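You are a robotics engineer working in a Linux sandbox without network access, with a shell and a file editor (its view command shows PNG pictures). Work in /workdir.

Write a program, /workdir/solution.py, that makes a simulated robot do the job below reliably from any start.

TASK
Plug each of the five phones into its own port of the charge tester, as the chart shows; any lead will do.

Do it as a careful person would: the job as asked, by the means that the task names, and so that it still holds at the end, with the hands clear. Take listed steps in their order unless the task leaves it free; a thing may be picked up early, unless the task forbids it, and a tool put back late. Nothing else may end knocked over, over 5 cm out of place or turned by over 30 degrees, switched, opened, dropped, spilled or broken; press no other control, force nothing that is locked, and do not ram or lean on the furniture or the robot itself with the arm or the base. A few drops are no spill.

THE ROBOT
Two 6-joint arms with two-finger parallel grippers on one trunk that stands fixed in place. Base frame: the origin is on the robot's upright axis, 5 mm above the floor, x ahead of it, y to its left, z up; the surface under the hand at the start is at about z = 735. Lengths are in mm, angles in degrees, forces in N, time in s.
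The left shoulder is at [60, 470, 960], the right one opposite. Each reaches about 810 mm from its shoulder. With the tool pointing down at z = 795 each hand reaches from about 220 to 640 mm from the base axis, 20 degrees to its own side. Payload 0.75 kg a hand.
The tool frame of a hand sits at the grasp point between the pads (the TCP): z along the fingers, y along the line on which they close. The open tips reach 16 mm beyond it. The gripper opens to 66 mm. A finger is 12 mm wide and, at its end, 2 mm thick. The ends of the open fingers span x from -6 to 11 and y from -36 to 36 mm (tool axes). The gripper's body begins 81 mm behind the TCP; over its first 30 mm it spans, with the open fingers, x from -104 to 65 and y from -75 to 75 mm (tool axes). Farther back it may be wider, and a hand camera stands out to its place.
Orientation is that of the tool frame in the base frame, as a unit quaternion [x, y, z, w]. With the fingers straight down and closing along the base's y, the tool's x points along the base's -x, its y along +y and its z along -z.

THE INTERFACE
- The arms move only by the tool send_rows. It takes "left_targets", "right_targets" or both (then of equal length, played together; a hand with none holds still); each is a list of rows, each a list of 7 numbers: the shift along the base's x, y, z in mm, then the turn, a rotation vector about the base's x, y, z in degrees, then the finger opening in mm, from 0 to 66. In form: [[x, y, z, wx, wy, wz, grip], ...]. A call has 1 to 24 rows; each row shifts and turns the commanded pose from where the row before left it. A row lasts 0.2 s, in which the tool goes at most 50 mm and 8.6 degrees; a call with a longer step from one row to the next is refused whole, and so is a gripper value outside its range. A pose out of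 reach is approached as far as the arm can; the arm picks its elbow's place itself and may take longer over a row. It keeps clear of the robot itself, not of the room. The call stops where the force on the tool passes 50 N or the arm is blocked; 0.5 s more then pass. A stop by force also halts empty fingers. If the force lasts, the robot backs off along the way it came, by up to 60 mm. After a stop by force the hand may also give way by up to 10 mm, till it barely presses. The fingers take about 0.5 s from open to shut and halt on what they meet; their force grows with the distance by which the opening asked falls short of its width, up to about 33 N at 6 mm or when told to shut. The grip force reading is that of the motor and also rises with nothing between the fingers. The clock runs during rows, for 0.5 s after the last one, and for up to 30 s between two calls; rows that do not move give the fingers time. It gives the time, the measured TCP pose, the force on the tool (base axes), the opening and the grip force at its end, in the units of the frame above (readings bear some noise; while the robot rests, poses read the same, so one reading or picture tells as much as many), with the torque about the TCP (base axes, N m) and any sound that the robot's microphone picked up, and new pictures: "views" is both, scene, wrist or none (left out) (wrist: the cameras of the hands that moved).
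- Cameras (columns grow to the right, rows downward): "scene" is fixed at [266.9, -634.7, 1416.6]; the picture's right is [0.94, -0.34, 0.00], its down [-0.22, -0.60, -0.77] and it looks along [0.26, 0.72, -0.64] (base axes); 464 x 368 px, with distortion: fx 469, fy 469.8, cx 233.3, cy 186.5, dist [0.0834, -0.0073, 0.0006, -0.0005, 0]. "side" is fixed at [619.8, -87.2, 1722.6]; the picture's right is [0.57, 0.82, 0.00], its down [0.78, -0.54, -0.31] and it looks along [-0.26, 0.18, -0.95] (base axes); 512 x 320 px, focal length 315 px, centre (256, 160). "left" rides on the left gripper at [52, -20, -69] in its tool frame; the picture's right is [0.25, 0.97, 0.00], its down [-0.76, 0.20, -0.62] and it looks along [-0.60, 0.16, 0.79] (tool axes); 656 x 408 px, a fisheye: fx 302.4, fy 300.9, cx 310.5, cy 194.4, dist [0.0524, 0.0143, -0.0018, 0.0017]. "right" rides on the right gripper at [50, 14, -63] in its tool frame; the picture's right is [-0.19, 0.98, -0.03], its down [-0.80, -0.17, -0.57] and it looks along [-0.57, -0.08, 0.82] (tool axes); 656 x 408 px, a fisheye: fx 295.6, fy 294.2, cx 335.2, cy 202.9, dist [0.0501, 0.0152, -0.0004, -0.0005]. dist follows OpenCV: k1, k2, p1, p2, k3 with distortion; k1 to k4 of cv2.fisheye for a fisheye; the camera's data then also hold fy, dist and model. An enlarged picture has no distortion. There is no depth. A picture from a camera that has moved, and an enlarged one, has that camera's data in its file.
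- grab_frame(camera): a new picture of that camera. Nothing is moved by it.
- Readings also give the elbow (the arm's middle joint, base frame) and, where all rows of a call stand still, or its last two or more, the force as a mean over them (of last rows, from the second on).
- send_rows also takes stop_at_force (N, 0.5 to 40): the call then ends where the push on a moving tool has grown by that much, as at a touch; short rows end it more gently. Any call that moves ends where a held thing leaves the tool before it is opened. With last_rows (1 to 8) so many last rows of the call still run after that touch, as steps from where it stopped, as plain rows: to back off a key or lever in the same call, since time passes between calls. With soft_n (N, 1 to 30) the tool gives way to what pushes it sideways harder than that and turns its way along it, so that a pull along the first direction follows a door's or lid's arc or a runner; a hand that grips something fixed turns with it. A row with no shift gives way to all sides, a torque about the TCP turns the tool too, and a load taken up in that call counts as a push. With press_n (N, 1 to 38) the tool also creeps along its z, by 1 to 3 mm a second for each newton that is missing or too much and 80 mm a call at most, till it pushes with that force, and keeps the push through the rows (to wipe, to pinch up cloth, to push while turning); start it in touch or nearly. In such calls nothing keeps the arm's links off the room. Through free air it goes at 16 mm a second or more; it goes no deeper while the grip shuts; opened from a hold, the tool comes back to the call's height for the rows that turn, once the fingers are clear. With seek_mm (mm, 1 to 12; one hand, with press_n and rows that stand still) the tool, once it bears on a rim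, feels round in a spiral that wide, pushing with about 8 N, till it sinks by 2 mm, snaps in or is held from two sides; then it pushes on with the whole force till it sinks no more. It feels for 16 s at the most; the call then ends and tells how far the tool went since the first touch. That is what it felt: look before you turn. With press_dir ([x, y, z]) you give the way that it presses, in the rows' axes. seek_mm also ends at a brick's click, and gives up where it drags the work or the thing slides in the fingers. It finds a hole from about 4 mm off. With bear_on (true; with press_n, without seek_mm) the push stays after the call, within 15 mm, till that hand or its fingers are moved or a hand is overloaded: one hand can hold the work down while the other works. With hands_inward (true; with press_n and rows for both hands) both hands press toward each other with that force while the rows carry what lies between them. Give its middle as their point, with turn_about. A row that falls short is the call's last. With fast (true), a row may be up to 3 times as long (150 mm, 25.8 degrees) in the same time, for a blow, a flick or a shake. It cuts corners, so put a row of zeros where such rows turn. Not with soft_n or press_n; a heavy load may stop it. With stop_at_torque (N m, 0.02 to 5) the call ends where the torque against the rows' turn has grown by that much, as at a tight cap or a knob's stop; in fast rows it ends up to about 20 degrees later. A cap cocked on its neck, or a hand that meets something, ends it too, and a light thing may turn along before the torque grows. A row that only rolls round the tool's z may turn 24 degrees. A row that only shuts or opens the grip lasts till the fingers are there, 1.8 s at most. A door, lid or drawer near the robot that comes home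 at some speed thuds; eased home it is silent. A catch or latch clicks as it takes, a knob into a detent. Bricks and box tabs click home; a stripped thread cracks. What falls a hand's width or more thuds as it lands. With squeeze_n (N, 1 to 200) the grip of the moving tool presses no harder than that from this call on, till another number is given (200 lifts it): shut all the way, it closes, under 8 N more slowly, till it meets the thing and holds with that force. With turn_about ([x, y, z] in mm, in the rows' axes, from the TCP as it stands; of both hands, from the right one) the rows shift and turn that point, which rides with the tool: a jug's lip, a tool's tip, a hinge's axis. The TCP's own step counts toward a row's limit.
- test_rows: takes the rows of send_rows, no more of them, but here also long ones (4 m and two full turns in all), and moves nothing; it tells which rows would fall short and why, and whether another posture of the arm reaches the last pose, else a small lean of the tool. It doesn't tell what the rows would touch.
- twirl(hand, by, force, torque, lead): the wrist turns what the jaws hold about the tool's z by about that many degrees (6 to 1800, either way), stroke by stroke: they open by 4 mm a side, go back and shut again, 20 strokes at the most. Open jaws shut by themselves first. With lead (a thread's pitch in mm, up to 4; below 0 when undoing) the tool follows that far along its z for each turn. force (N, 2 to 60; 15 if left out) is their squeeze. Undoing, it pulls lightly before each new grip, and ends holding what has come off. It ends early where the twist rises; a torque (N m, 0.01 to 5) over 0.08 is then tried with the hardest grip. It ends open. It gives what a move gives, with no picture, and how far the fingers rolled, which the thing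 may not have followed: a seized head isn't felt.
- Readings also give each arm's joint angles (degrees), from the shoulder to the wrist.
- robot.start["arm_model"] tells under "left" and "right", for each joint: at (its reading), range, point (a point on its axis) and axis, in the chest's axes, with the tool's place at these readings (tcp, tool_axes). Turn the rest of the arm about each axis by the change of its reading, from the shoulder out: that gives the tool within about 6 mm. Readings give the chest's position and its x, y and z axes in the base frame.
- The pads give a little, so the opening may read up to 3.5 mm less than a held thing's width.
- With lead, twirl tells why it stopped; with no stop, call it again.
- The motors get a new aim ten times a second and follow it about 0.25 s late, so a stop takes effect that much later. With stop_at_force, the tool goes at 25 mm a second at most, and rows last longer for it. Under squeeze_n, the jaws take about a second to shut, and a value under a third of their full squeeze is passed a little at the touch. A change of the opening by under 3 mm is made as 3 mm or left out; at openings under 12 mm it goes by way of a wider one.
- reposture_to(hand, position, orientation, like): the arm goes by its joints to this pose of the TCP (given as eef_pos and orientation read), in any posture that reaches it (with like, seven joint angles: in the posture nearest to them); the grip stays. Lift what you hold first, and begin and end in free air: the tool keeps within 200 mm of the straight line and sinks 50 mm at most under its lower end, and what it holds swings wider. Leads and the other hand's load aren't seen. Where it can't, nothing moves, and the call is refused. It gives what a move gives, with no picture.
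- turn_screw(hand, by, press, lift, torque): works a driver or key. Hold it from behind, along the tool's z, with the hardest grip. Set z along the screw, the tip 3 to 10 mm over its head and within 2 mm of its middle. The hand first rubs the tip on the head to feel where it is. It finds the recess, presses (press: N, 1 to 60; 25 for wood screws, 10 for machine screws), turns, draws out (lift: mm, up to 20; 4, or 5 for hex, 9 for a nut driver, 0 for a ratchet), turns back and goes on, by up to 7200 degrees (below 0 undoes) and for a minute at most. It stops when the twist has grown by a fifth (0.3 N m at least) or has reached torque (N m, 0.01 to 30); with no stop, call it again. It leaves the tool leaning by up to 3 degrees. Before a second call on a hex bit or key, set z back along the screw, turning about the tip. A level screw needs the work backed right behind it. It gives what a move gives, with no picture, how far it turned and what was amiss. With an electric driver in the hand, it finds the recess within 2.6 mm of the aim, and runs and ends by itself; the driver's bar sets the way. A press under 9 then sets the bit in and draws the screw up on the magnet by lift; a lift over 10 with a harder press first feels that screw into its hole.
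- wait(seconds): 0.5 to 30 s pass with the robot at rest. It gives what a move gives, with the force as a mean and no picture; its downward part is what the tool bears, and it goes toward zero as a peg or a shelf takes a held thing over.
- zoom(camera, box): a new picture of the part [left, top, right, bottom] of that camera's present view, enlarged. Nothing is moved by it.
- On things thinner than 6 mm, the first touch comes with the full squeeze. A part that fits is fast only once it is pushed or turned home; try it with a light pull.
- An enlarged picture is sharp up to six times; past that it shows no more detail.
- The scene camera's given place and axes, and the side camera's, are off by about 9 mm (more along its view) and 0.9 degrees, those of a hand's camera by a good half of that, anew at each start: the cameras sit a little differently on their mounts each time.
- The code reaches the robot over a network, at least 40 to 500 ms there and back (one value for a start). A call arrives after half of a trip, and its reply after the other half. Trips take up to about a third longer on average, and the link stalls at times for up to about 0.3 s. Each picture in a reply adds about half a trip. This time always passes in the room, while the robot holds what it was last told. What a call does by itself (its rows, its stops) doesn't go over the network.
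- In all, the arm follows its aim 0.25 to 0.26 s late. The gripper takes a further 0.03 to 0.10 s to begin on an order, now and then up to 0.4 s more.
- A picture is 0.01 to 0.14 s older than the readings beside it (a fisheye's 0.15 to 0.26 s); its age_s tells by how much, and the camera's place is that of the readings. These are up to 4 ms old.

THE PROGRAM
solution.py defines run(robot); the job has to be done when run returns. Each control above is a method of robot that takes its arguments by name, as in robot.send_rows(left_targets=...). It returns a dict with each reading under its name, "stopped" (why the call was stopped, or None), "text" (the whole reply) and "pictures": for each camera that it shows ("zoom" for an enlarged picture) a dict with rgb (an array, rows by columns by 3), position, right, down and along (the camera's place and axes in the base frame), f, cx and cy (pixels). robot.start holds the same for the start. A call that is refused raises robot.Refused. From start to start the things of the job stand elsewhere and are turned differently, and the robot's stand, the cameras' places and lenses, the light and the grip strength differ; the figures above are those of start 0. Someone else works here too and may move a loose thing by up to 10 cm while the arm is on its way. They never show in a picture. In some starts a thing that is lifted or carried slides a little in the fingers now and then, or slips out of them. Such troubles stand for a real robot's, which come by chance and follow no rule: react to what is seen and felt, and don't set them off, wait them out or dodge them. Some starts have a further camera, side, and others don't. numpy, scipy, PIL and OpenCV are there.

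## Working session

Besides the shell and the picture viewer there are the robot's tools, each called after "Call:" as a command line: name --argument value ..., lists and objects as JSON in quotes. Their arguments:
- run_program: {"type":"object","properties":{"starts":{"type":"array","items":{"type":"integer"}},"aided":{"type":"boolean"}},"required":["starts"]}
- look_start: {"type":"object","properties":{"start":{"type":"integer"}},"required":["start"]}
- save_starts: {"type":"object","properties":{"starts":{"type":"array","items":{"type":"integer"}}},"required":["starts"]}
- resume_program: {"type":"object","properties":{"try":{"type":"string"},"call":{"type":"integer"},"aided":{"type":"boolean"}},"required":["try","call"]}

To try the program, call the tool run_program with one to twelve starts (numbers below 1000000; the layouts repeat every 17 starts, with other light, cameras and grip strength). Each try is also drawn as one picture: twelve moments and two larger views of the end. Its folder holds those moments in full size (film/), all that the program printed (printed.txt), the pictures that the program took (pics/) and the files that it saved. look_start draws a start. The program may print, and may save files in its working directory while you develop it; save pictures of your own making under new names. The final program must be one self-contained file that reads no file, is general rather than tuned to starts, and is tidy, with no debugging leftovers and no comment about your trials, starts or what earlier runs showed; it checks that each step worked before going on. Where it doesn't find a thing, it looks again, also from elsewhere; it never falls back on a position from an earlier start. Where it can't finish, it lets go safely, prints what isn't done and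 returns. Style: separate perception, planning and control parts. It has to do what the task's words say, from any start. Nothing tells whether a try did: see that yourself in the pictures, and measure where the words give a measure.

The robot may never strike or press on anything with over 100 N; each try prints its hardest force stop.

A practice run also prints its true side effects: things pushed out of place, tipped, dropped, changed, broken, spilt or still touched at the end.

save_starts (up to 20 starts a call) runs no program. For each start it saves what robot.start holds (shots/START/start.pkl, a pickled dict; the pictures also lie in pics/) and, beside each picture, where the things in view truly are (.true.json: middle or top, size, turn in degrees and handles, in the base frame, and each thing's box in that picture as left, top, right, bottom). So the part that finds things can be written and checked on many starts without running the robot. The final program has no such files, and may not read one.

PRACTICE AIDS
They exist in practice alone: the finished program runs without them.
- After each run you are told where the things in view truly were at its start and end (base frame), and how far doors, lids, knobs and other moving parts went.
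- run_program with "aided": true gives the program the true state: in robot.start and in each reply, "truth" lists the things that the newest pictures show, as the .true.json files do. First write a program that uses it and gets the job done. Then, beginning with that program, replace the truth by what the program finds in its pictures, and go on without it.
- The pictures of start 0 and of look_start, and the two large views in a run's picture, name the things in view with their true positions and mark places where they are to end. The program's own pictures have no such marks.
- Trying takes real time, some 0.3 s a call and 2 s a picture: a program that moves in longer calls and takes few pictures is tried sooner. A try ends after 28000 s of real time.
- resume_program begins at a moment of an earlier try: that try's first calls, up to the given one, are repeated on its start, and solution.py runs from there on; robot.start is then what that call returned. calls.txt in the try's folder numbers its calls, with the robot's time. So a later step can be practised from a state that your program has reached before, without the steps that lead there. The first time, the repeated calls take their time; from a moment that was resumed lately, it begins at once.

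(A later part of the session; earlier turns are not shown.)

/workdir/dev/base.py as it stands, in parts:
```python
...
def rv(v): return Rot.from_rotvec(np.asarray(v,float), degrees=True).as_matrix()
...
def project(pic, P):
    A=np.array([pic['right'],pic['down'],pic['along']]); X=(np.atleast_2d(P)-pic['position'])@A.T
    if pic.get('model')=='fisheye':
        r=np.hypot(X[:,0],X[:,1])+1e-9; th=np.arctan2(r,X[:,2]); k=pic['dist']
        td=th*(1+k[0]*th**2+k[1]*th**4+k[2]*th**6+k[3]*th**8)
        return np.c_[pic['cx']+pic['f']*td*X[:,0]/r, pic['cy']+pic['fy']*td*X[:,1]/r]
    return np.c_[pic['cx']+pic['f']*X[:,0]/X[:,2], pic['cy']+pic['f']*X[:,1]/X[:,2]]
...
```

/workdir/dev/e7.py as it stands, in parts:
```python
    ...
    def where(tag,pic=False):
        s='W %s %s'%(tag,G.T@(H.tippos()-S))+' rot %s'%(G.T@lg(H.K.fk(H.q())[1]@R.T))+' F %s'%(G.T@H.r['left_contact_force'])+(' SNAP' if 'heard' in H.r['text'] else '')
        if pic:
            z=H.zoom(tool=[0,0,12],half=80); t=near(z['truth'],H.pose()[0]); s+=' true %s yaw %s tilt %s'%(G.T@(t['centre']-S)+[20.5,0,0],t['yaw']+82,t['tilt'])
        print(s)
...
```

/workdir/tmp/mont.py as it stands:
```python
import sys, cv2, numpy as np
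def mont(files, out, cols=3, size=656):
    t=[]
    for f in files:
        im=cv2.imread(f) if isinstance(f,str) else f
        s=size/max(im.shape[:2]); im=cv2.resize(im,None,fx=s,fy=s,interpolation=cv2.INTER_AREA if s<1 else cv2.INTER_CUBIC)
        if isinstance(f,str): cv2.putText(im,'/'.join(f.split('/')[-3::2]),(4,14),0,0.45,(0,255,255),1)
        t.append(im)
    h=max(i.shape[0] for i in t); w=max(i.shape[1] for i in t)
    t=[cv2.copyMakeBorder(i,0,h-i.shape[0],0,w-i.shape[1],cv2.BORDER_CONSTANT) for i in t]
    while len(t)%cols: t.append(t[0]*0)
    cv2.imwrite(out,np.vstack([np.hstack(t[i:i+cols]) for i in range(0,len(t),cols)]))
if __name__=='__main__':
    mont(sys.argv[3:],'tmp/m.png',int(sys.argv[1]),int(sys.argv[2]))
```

View /workdir/tmp/m.png

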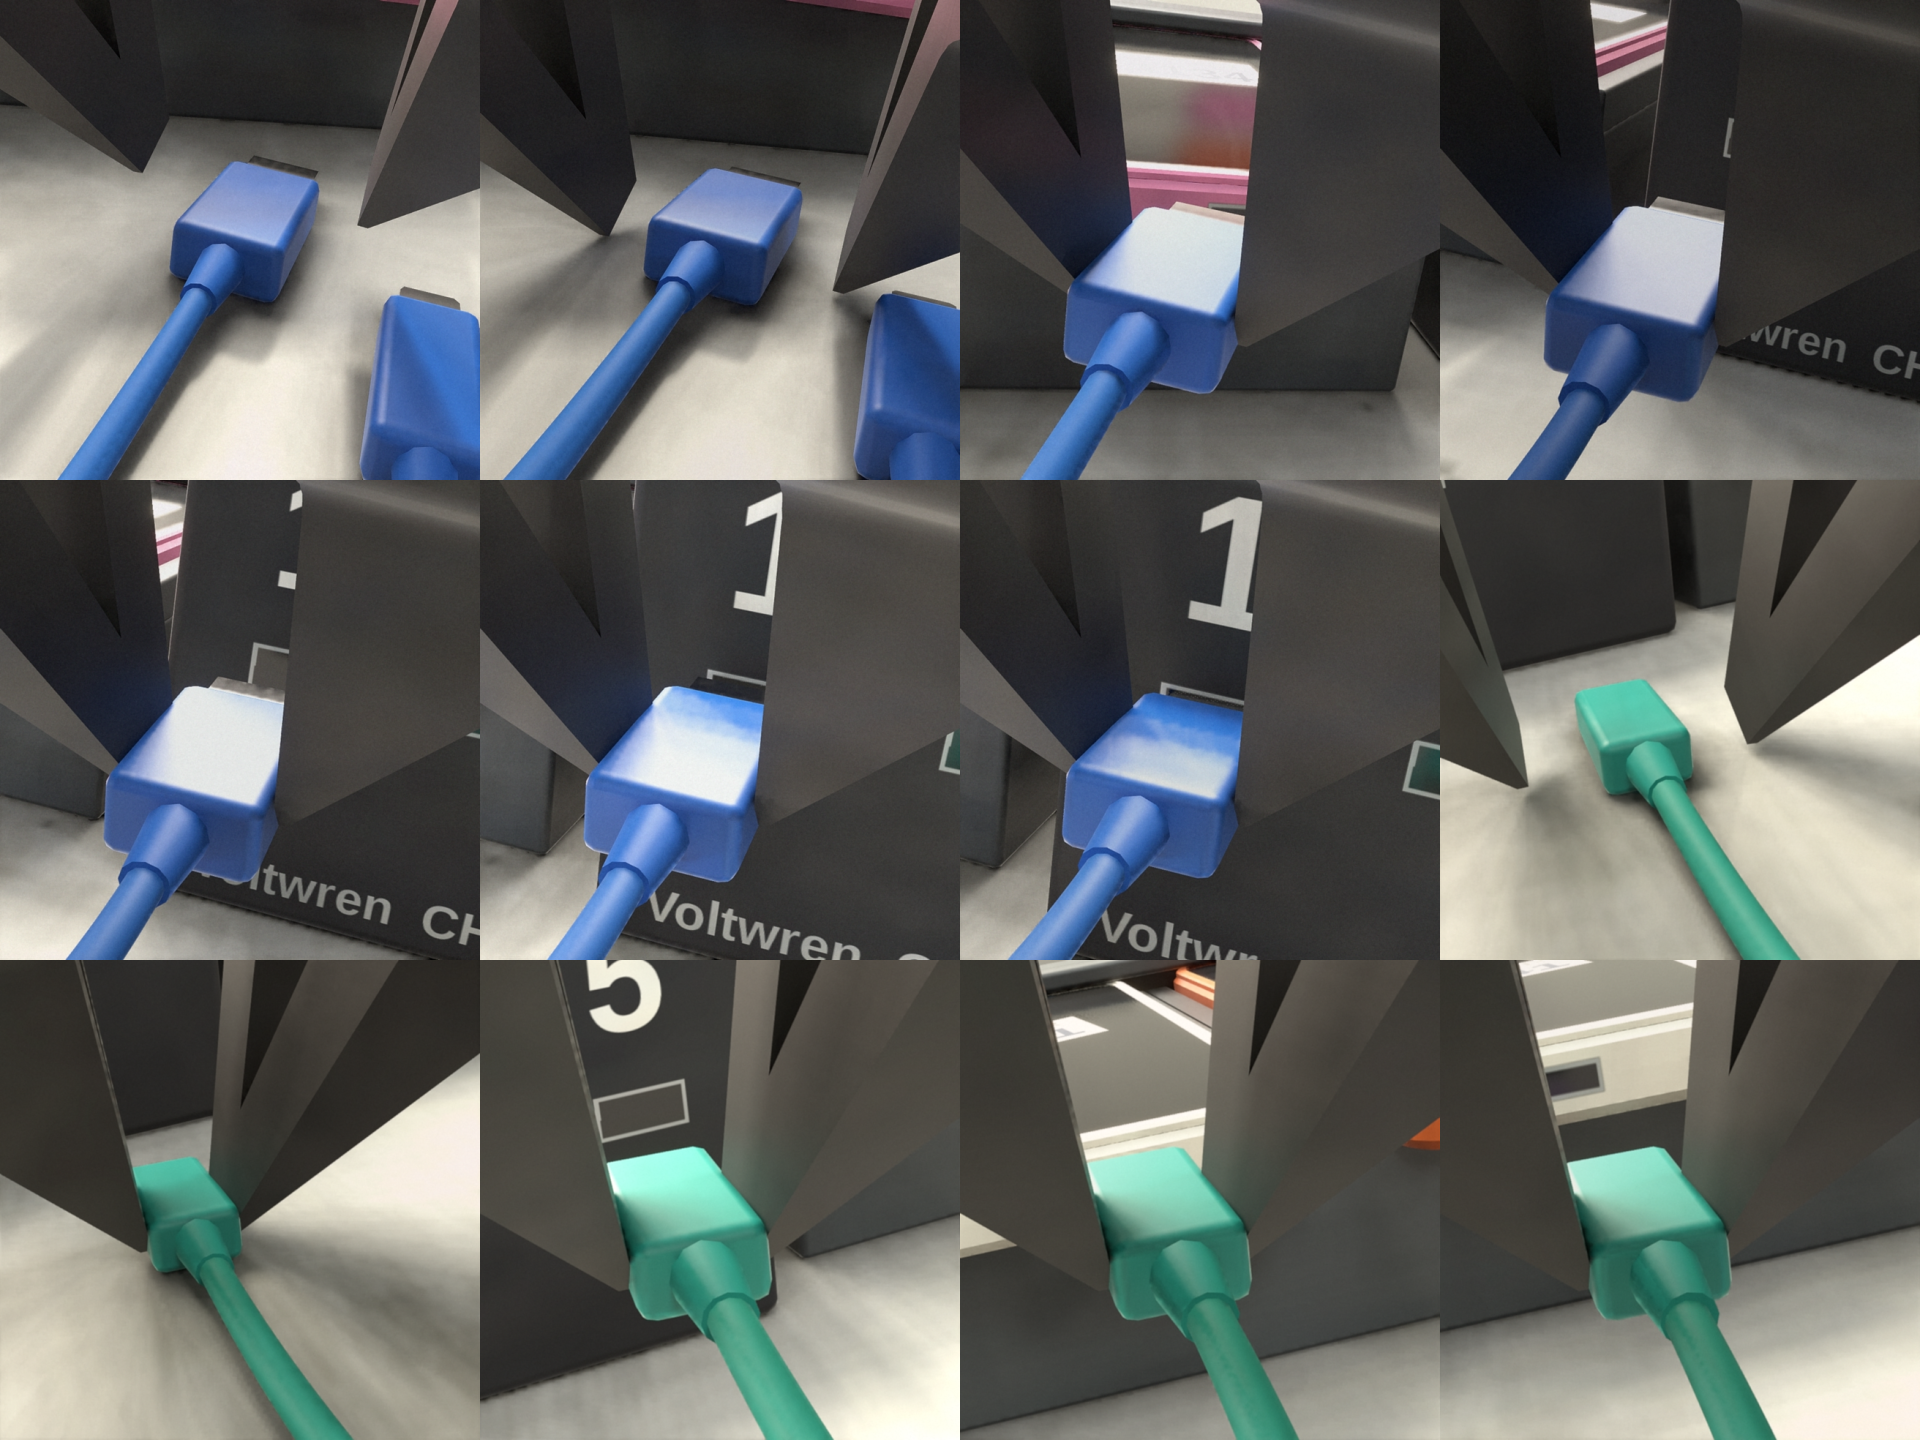

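```bash
cd /workdir && python3 -c "
import pickle,sys,cv2,numpy as np
sys.path.insert(0,'tmp')
from mont import mont
ims=[]
for s in (17,25):
  st,log=pickle.load(open('runs/007_start%d/log.pkl'%s,'rb'))
  for i in (13,15,26):
    im=log[i]['pic']['rgb'][:,:,::-1]; ims.append((255*(im/255.)**.6).astype(np.uint8))
    print({k:v for k,v in log[i]['pic'].items() if k!='rgb'})
mont(ims,'tmp/m.png',3,656)
"
```

```text
{'position': array([ 269. , -138.1,  891.4]), 'right': array([ 0.2183,  0.9722, -0.0849]), 'down': array([ 0.7917, -0.1256,  0.5979]), 'along': array([ 0.5706, -0.1977, -0.797 ]), 'f': 552.8, 'cx': 313.0, 'cy': 375.4, 'age_s': 0.212}
{'position': array([ 268.6, -137.8,  891.5]), 'right': array([ 0.2174,  0.9725, -0.0838]), 'down': array([ 0.7934, -0.1261,  0.5955]), 'along': array([ 0.5685, -0.1959, -0.799 ]), 'f': 953.5, 'cx': 307.0, 'cy': 395.4, 'age_s': 0.196}
{'position': array([269.5, 138.4, 889.1]), 'right': array([-0.1914,  0.9789,  0.072 ]), 'down': array([0.8185, 0.1187, 0.5622]), 'along': array([ 0.5417,  0.1666, -0.8239]), 'f': 574.9, 'cx': 321.8, 'cy': 344.3, 'age_s': 0.237}
{'position': array([ 269. , -141.7,  889.4]), 'right': array([ 0.3353,  0.9421, -0.0067]), 'down': array([ 0.7952, -0.2793,  0.5382]), 'along': array([ 0.5052, -0.1859, -0.8428]), 'f': 606.3, 'cx': 287.3, 'cy': 320.8, 'age_s': 0.193}
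{'position': array([ 268.6, -141.4,  889.6]), 'right': array([ 0.3384,  0.941 , -0.0056]), 'down': array([ 0.7955, -0.2829,  0.5358]), 'along': array([ 0.5025, -0.1857, -0.8444]), 'f': 1027.5, 'cx': 269.6, 'cy': 318.0, 'age_s': 0.169}
{'position': array([270.3, 134. , 891. ]), 'right': array([-0.1859,  0.9825,  0.0058]), 'down': array([0.8097, 0.1498, 0.5673]), 'along': array([ 0.5566,  0.1101, -0.8235]), 'f': 502.3, 'cx': 249.4, 'cy': 345.9, 'age_s': 0.185}
```

View /workdir/tmp/m.png

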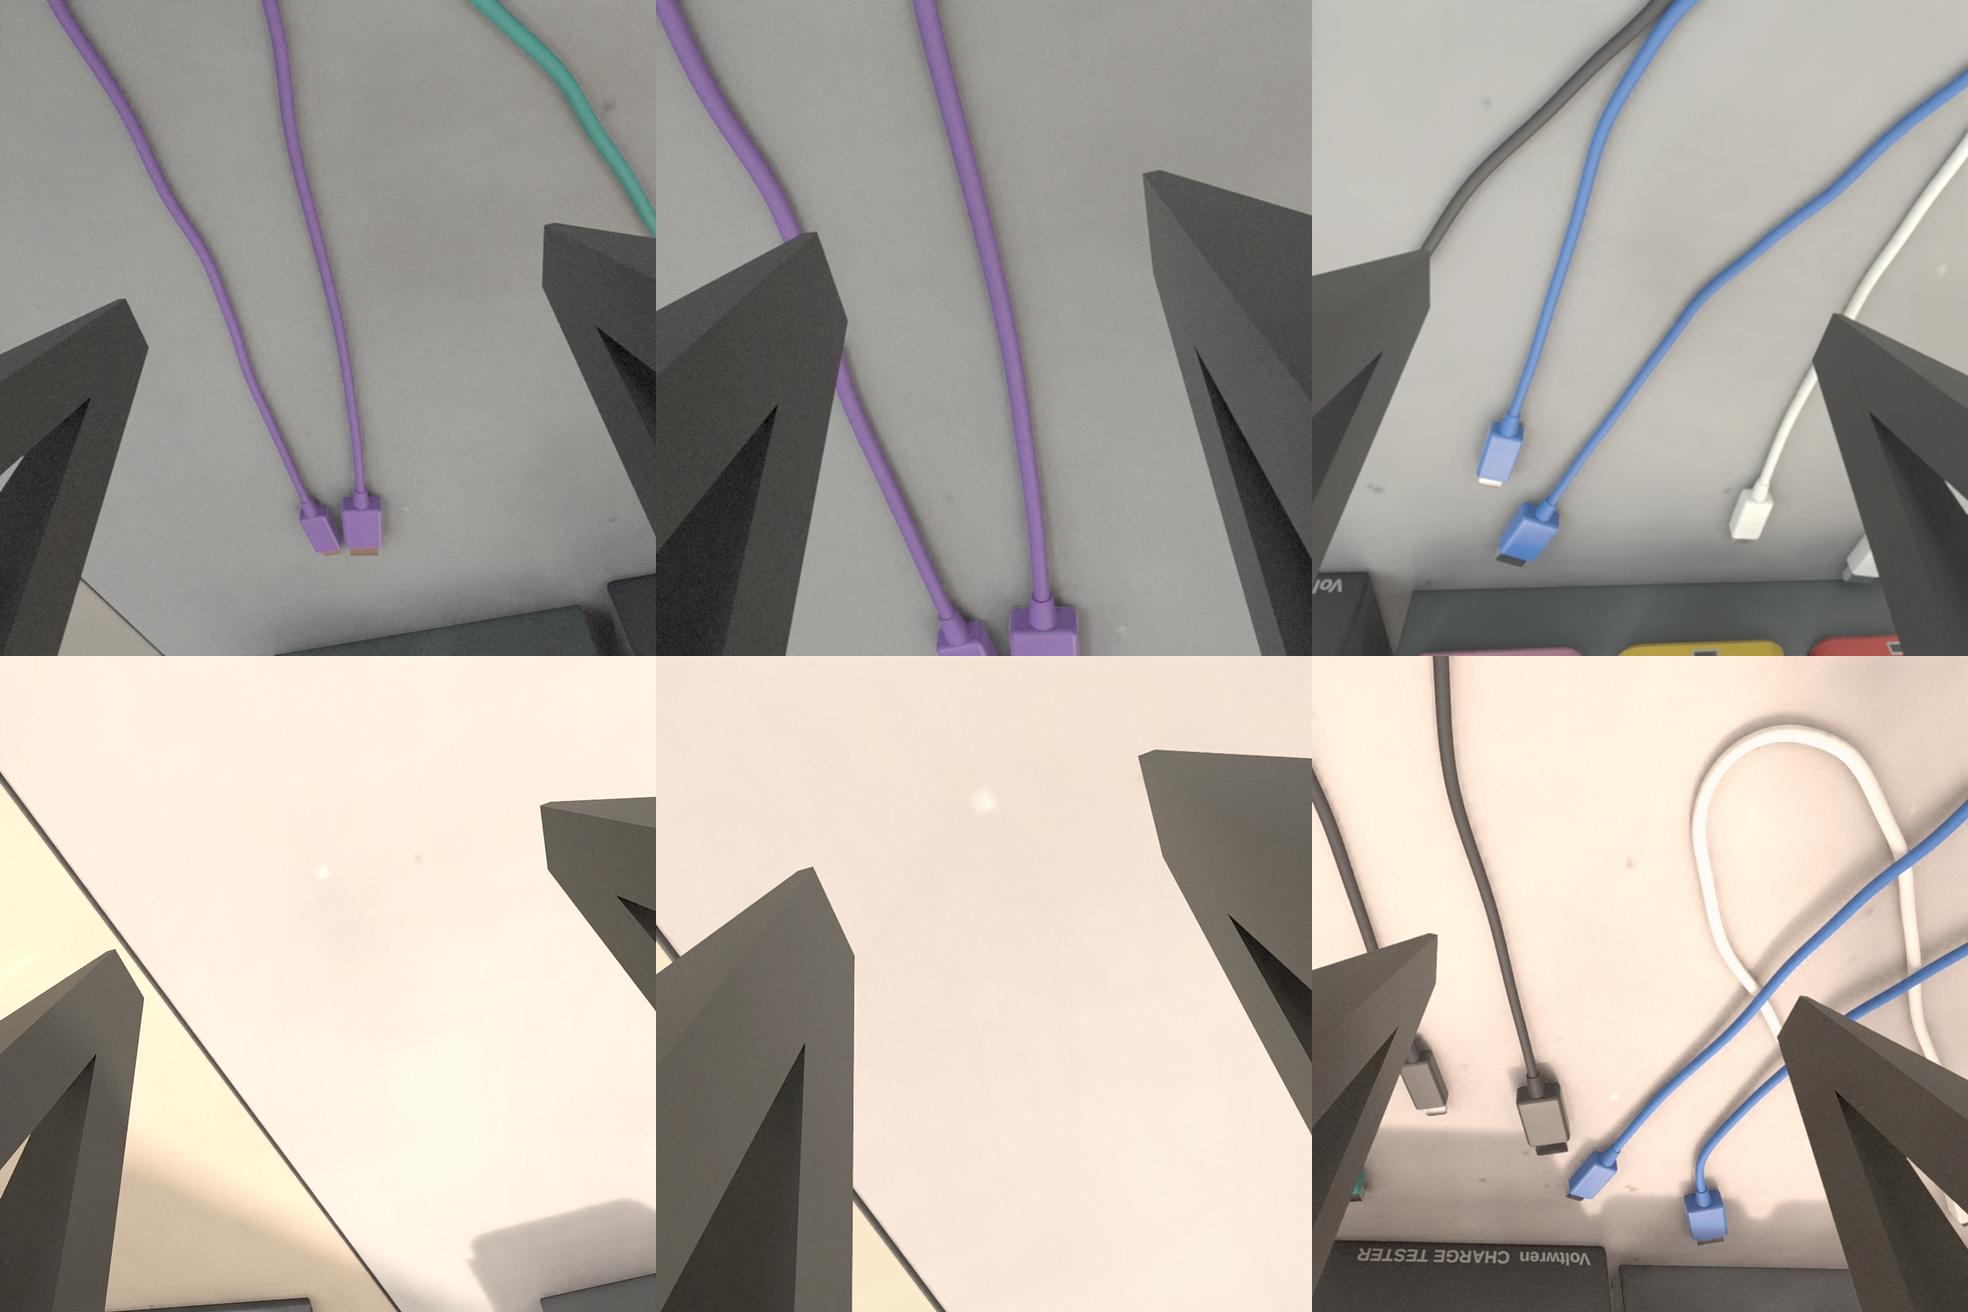

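```bash
cd /workdir && cat > tmp/fing.py <<'E'
import pickle,sys,cv2,numpy as np
exec(open('dev/base.py').read())
from scipy.optimize import least_squares
obs=[]
ci=0
for s in (17,22,25,28,31):
  st,log=pickle.load(open('runs/007_start%d/log.pkl'%s,'rb'))
  for h,ii in (('right',(13,15)),('left',(26,28))):
    for i in ii:
      l=log[i]; pic=l['pic']; w=log[i-1]['r'][h+'_gripper_width']
      C=l['R'].T@(pic['position']-l['p']); A=np.array([pic['right'],pic['down'],pic['along']])@l['R']
      g=cv2.GaussianBlur(pic['rgb'].astype(np.float32).mean(2),(0,0),1)
      obs.append(dict(c=ci,C=C,A=A,w=w,g=g,pic=pic,s=s,h=h))
    ci+=1
def poly(m,w,sg):
    V=np.array([[m[0],m[1],-14],[m[2],m[3],m[6]],[6,0,16],[m[4],0,16+m[7]],[m[5],m[8],-14]]); V=V+[0,w/2+m[9],0]; return V*[1,sg,1]
def proj(o,c,P):
    P=(P-[0,0,16])@rv(c[3:]).T+[0,0,16]+c[:3]
    X=(P-o['C'])@o['A'].T; return X[:,:2]/X[:,2:]*o['pic']['f']+[o['pic']['cx'],o['pic']['cy']]
def pts(m,o):
    P=[];T=[]
    for sg in (1,-1):
        V=poly(m,o['w'],sg)
        for a,b,n in zip(V,V[1:],(14,2,8,14)):
            t=(np.arange(n)+1)/(n+1); P.append(a+np.outer(t,b-a)); T.append(np.tile(b-a,(n,1)))
    return np.vstack(P),np.vstack(T)
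def samp(g,uv): return cv2.remap(g,uv[...,0].astype('f4'),uv[...,1].astype('f4'),cv2.INTER_LINEAR,borderMode=cv2.BORDER_CONSTANT,borderValue=np.nan)
m=np.array([13,8,6,1.5,-6,-13,16,0,0,0.]); cs=np.zeros((ci,6))
rng=np.random.default_rng(0)
for c in range(ci):
    best=-1
    for d in rng.normal(0,3.5,(1500,3)):
        sc=0
        for o in obs[2*c:2*c+2]:
            P,T=pts(m,o); x=np.r_[d,0,0,0]; u=proj(o,x,P); t=proj(o,x,P+T*.01)-u; t/=np.linalg.norm(t,axis=1)[:,None]; n=t[:,::-1]*[1,-1]*np.sign(P[:,1:2])
            v=samp(o['g'],np.stack([u+6*n,u-6*n])); sc+=np.nansum(np.tanh((v[0]-v[1])/20))
        if abs(sc)>best: best=abs(sc); cs[c,:3]=d; pol=np.sign(sc)
    print(c,best,pol,cs[c])
for R in (25,15,8,4,3,3):
    tg=[]
    for o in obs:
        P,T=pts(m,o); x=cs[o['c']]; u=proj(o,x,P); t=proj(o,x,P+T*.01)-u; t/=np.linalg.norm(t,axis=1)[:,None]; n=t[:,::-1]*[1,-1]*np.sign(P[:,1:2])*pol
        k=np.arange(-R,R+.1,.25); v=samp(o['g'],u[:,None]+(k[:,None]+1)*n[:,None])-samp(o['g'],u[:,None]+(k[:,None]-1)*n[:,None])
        ok=np.isfinite(v).all(1)&(np.nan_to_num(v).max(1)>8); tg.append((u+k[np.nan_to_num(v).argmax(1)][:,None]*n,n,ok))
    def res(x):
        m=x[:10]; cs=x[10:].reshape(-1,6); r=[]
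        for o,(u,n,ok) in zip(obs,tg): r.append((((proj(o,cs[o['c']],pts(m,o)[0])-u)*n).sum(1))[ok])
        return np.r_[np.concatenate(r),(cs/[3,3,3,.3,.3,.3]).ravel()*.3]
    sol=least_squares(res,np.r_[m,cs.ravel()],loss='soft_l1',f_scale=.5); m=sol.x[:10]; cs=sol.x[10:].reshape(-1,6)
    print(R,m,np.median(np.abs(sol.fun)))
print(cs, cs.mean(0),cs.std(0)); print([o['w'] for o in obs])
E
python3 tmp/fing.py
```

```text
0 87.11901 -1.0 [ 8.12  2.08 -3.36  0.    0.    0.  ]
1 102.53549 -1.0 [ 0.37 -0.25  1.09  0.    0.    0.  ]
2 95.92607 -1.0 [5.92 3.42 0.13 0.   0.   0.  ]
3 103.242065 -1.0 [ 3.43  0.6  -2.46  0.    0.    0.  ]
4 97.13366 -1.0 [6.07 2.79 4.   0.   0.   0.  ]
5 93.92675 -1.0 [-1.78  0.72 -4.08  0.    0.    0.  ]
6 107.486786 -1.0 [ 8.8  -1.53  6.12  0.    0.    0.  ]
7 105.948654 -1.0 [ 4.96 -1.14  3.61  0.    0.    0.  ]
8 77.01259 -1.0 [ 6.71  4.44 -4.41  0.    0.    0.  ]
9 105.79588 -1.0 [ 8.13 -1.35  1.25  0.    0.    0.  ]
25 [ 12.71  12.16   6.12   1.46  -3.89 -14.03  15.79  -0.06   2.59  -0.  ] 0.43789877274102196
15 [ 12.12  14.37   5.75   1.63  -4.05 -14.51  16.58   0.01   2.88  -0.06] 0.39688414995844823
8 [ 11.97  14.88   5.75   1.59  -4.01 -14.59  16.74  -0.     2.93  -0.06] 0.38426421914351294
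4 [ 11.93  14.89   5.73   1.65  -4.03 -14.6   16.67  -0.01   2.92  -0.07] 0.39419781788107655
3 [ 11.97  14.84   5.73   1.63  -4.02 -14.58  16.73  -0.     2.91  -0.06] 0.4408555438501229
3 [ 11.94  14.91   5.75   1.63  -4.02 -14.58  16.69   0.     2.91  -0.07] 0.42346126228808234
[[ 7.11  1.61 -3.67 -0.06  0.17  0.08]
 [-0.99  0.16  0.96  0.02 -0.75  0.13]
 [ 5.57  3.64 -0.21  0.19  0.09  0.56]
 [ 2.24  1.02 -2.17  0.51 -0.2   0.14]
 [ 5.65  2.98  3.17  0.19  0.02  0.03]
 [-1.79  0.06 -5.1  -0.48 -0.15 -0.33]
 [ 7.45 -0.91  6.94  1.06  0.33  0.43]
 [ 2.49 -0.49  5.29  0.69  0.26  1.13]
 [ 5.86  3.99 -1.6   0.81  0.28  0.21]
 [ 6.34 -0.62  2.96 -0.09 -0.33  0.5 ]] [ 3.99  1.14  0.66  0.28 -0.03  0.29] [3.16 1.74 3.72 0.45 0.32 0.37]
[66.0, 29.9, 66.0, 29.9, 66.0, 29.9, 66.0, 29.9, 66.0, 29.9, 66.0, 29.9, 66.1, 30.0, 66.1, 30.0, 66.0, 30.0, 66.0, 30.0]
```

```bash
cd /workdir && python3 - <<'E'
s=open('tmp/fing.py').read()
s=s.replace("V=np.array([[m[0],m[1],-14],[m[2],m[3],m[6]],[6,0,16],[m[4],0,16+m[7]],[m[5],m[8],-14]]); V=V+[0,w/2+m[9],0]; return V*[1,sg,1]",
"V=np.array([[m[0],m[1],-14],[m[2],m[3],16],[10,0,16],[m[4],0,16+m[7]],[m[5],m[8],-14]]); V=V+[sg*m[6],w/2+m[9],sg*m[10]]; V[0,:2]+=sg*m[11:13]; V[4,:2]+=sg*m[13:15]; return V*[1,sg,1]")
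s=s.replace("m=np.array([13,8,6,1.5,-6,-13,16,0,0,0.])","m=np.array([16,15,10,1.5,0,-10.6,0,0,2.9,0.,0,0,0,0,0])").replace("x[:10]","x[:15]").replace("x[10:]","x[15:]").replace("(25,15,8,4,3,3)","(25,15,8,4,3)")
s+='''
for o,(u,n,ok) in list(zip(obs,tg))[:6]: print(np.where(ok,((proj(o,cs[o['c']],pts(m,o)[0])-u)*n).sum(1),0).round(1)[::2])
'''
open('tmp/fing2.py','w').write(s)
E
python3 tmp/fing2.py | tail -26
```

```text
6 132.92584 -1.0 [ 4.13 -0.52  3.93  0.    0.    0.  ]
7 139.84651 -1.0 [-2.43 -0.55  6.18  0.    0.    0.  ]
8 120.71489 -1.0 [1.12 3.66 0.01 0.   0.   0.  ]
9 136.51993 -1.0 [ 1.56 -0.6   5.19  0.    0.    0.  ]
25 [ 15.89  14.92   9.9    1.78  -0.07 -10.44  -0.03  -0.05   2.86  -0.05   0.18   0.06  -0.1    0.03   0.01] 0.40080410428405694
15 [ 15.73  15.1    9.86   1.76  -0.1  -10.64  -0.04  -0.05   2.91  -0.06   0.17  -0.03   0.02   0.05  -0.04] 0.41151150237299877
8 [ 15.74  15.07   9.85   1.78  -0.1  -10.6   -0.04  -0.07   2.89  -0.05   0.16  -0.05   0.06   0.02  -0.03] 0.42065498022617676
4 [ 15.75  15.07   9.84   1.79  -0.12 -10.59  -0.04  -0.06   2.89  -0.06   0.16  -0.06   0.11  -0.01  -0.01] 0.43566546710941123
3 [ 15.76  15.04   9.84   1.81  -0.11 -10.59  -0.04  -0.06   2.89  -0.06   0.16  -0.08   0.14  -0.02  -0.01] 0.4523582249273228
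[[ 3.13  1.62 -3.48 -0.04  0.1   0.13]
 [-4.88  0.18  0.92 -0.04 -0.78  0.14]
 [ 1.62  3.62 -0.07  0.14  0.14  0.54]
 [-1.63  1.04 -2.14  0.46 -0.2   0.19]
 [ 1.72  3.    3.34  0.16  0.09  0.04]
 [-5.63  0.09 -5.12 -0.53 -0.11 -0.28]
 [ 3.49 -0.92  7.11  0.99  0.33  0.43]
 [-1.43 -0.53  5.35  0.58  0.2   1.15]
 [ 1.92  4.01 -1.48  0.78  0.31  0.22]
 [ 2.43 -0.63  2.95 -0.17 -0.43  0.49]] [ 0.07  1.15  0.74  0.23 -0.04  0.31] [3.12 1.74 3.74 0.44 0.33 0.36]
[66.0, 29.9, 66.0, 29.9, 66.0, 29.9, 66.0, 29.9, 66.0, 29.9, 66.0, 29.9, 66.1, 30.0, 66.1, 30.0, 66.0, 30.0, 66.0, 30.0]
[ 0.   0.   0.   0.   0.5  0.8  0.5  0.8  1.8  1.   0.5  0.8  0.2  0.   0.3 -0.2 -0.2 -0.2 -0.5  0.   0.   0.   0.   0.   0.   0.5  0.3 -0.2 -0.2 -0.2 -0.3 -0.  -0.  -0.3 -0.3 -0.3 -0.8 -0.8]
[ 0.   0.   0.  -0.5 -0.2 -0.4 -0.2 -1.2  0.3  0.3 -0.2 -0.7 -0.3 -0.2 -0.7  0.   0.3  0.5  0.8  0.   0.   0.  -0.2 -0.2 -0.2  0.  -0.8  0.3  0.5  0.5  0.2  0.5  0.5  0.7  0.2  0.2 -0.  -0. ]
[ 0.   0.  -0.  -0.3  0.2  0.  -0.2 -0.5  0.  -0.5  0.   0.   0.5  0.3  0.3  0.3 -0.2 -0.2 -0.5  0.   0.   0.   0.2  0.5  0.5 -0.2 -3.  -0.   0.5  0.5  0.5 -0.  -0.  -0.3 -0.5 -0.5 -1.  -1. ]
[ 0.   0.   0.   0.2  0.5  0.5  0.5  0.3  0.   0.3  0.   0.  -0.3 -0.2  0.5  0.8  0.5  0.8  0.8  0.   0.  -0.1 -0.1 -0.3 -0.3 -0.5 -1.5  1.2  0.7 -3.  -1.  -0.  -0.3 -0.   0.5  0.5  0.5 -0. ]
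[ 0.   0.   0.   0.  -2.9 -2.1 -2.6 -2.1  0.   0.  -0.5 -0.2  0.5  0.2 -0.  -0.  -0.  -0.5 -0.7  0.   0.  -1.7 -1.5 -1.3 -1.3 -0.8 -1.5 -0.2 -0.5 -0.5 -0.2  0.3  0.5  0.5  0.3  0.8  0.8  0.5]
[ 0.   0.   0.  -0.1  0.2  0.4  0.2 -0.6  0.3  0.1  0.   0.  -0.   0.   0.   0.   0.3  0.1 -0.2  0.   0.   0.   1.3  1.3  1.8  1.5  1.5  1.   0.5  0.2 -0.  -1.  -0.3 -0.8 -0.5 -0.8 -0.3 -0.1]
```

```bash
cd /workdir && cat > tmp/a.py <<'E'
import pickle,sys,cv2,numpy as np
exec(open('dev/base.py').read())
sys.path.insert(0,'tmp')
from mont import mont
st,log=pickle.load(open('runs/007_start17/log.pkl','rb'))
ims=[]
for i in (7,20,18):
    pic=log[i]['pic']
    for t in st['truth']:
        if 'plug' not in t['name']: continue
        c=np.array(t['centre']); uv=project(pic,c)[0]
        if uv.min()<90 or uv.max()>566: continue
        Y=rv([0,0,t['yaw']+90]); g=np.mgrid[-240:240,-240:240].reshape(2,-1).T/6
        P=c+np.c_[-g[:,0],-g[:,1],0*g[:,0]+2]@Y.T
        m=project(pic,P).reshape(480,480,2).astype('f4')
        im=cv2.remap(pic['rgb'][:,:,::-1].copy(),m[...,0],m[...,1],cv2.INTER_CUBIC)
        for k in range(0,480,60): im[k,::3]=255; im[::3,k]=255
        ims.append(im)
mont(ims[:8],'tmp/m.png',4,480)
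E
python3 tmp/a.py; python3 - <<'E'
import json,glob
for s in range(17):
    T=json.load(open('/workdir/shots/%d/pics/000_scene.true.json'%s)) if glob.glob('/workdir/shots/%d/pics/000_scene.true.json'%s) else None
    if T is None: print(glob.glob('/workdir/shots/%d/*/*'%s)); break
    T=T if isinstance(T,list) else T.get('things',T)
    print(s,[tuple(int(x) for x in t['size']) for t in T if 'size' in t])
E
```

```text
0 [(16, 9, 41), (12, 8, 36), (16, 9, 41), (12, 8, 36), (16, 9, 41), (12, 8, 36), (16, 9, 41), (12, 8, 36), (16, 9, 41), (12, 8, 36), (68, 140, 13)]
1 [(16, 9, 42), (12, 8, 37), (16, 9, 42), (12, 8, 37), (16, 9, 42), (12, 8, 37), (16, 9, 42), (12, 8, 37), (16, 9, 42), (12, 8, 37), (69, 142, 13)]
2 [(16, 9, 42), (12, 8, 37), (16, 9, 42), (12, 8, 37), (16, 9, 42), (12, 8, 37), (16, 9, 42), (12, 8, 37), (16, 9, 42), (12, 8, 37), (69, 142, 13)]
3 [(17, 10, 44), (12, 7, 36), (17, 10, 44), (12, 7, 36), (17, 10, 44), (12, 7, 36), (17, 10, 44), (12, 7, 36), (17, 10, 44), (12, 7, 36), (67, 138, 13)]
4 [(16, 9, 41), (12, 8, 37), (16, 9, 41), (12, 8, 37), (16, 9, 41), (12, 8, 37), (16, 9, 41), (12, 8, 37), (16, 9, 41), (12, 8, 37), (70, 144, 14)]
5 [(16, 9, 41), (12, 8, 36), (16, 9, 41), (12, 8, 36), (16, 9, 41), (12, 8, 36), (16, 9, 41), (12, 8, 36), (16, 9, 41), (12, 8, 36), (68, 139, 13)]
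6 [(16, 9, 41), (12, 8, 38), (16, 9, 41), (12, 8, 38), (16, 9, 41), (12, 8, 38), (16, 9, 41), (12, 8, 38), (16, 9, 41), (12, 8, 38), (70, 144, 14)]
7 [(16, 9, 42), (12, 8, 36), (16, 9, 42), (12, 8, 36), (16, 9, 42), (12, 8, 36), (16, 9, 42), (12, 8, 36), (16, 9, 42), (12, 8, 36), (68, 140, 13)]
8 [(17, 9, 43), (12, 8, 37), (17, 9, 43), (12, 8, 37), (17, 9, 43), (12, 8, 37), (17, 9, 43), (12, 8, 37), (17, 9, 43), (12, 8, 37), (69, 141, 13)]
9 [(15, 9, 39), (12, 8, 36), (15, 9, 39), (12, 8, 36), (15, 9, 39), (12, 8, 36), (15, 9, 39), (12, 8, 36), (15, 9, 39), (12, 8, 36), (68, 140, 13)]
10 [(16, 9, 42), (12, 8, 36), (16, 9, 42), (12, 8, 36), (16, 9, 42), (12, 8, 36), (16, 9, 42), (12, 8, 36), (16, 9, 42), (12, 8, 36), (68, 140, 13)]
11 [(15, 9, 40), (12, 8, 36), (15, 9, 40), (12, 8, 36), (15, 9, 40), (12, 8, 36), (15, 9, 40), (12, 8, 36), (15, 9, 40), (12, 8, 36), (68, 139, 13)]
12 [(15, 9, 39), (12, 8, 38), (15, 9, 39), (12, 8, 38), (15, 9, 39), (12, 8, 38), (15, 9, 39), (12, 8, 38), (15, 9, 39), (12, 8, 38), (71, 146, 14)]
13 [(17, 9, 43), (12, 7, 36), (17, 9, 43), (12, 7, 36), (17, 9, 43), (12, 7, 36), (17, 9, 43), (12, 7, 36), (17, 9, 43), (12, 7, 36), (67, 138, 13)]
14 [(15, 8, 38), (12, 8, 37), (15, 8, 38), (12, 8, 37), (15, 8, 38), (12, 8, 37), (15, 8, 38), (12, 8, 37), (15, 8, 38), (12, 8, 37), (69, 142, 13)]
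15 [(17, 9, 43), (12, 8, 38), (17, 9, 43), (12, 8, 38), (17, 9, 43), (12, 8, 38), (17, 9, 43), (12, 8, 38), (17, 9, 43), (12, 8, 38), (71, 146, 14)]
16 [(15, 8, 38), (12, 7, 36), (15, 8, 38), (12, 7, 36), (15, 8, 38), (12, 7, 36), (15, 8, 38), (12, 7, 36), (15, 8, 38), (12, 7, 36), (67, 137, 13)]
```

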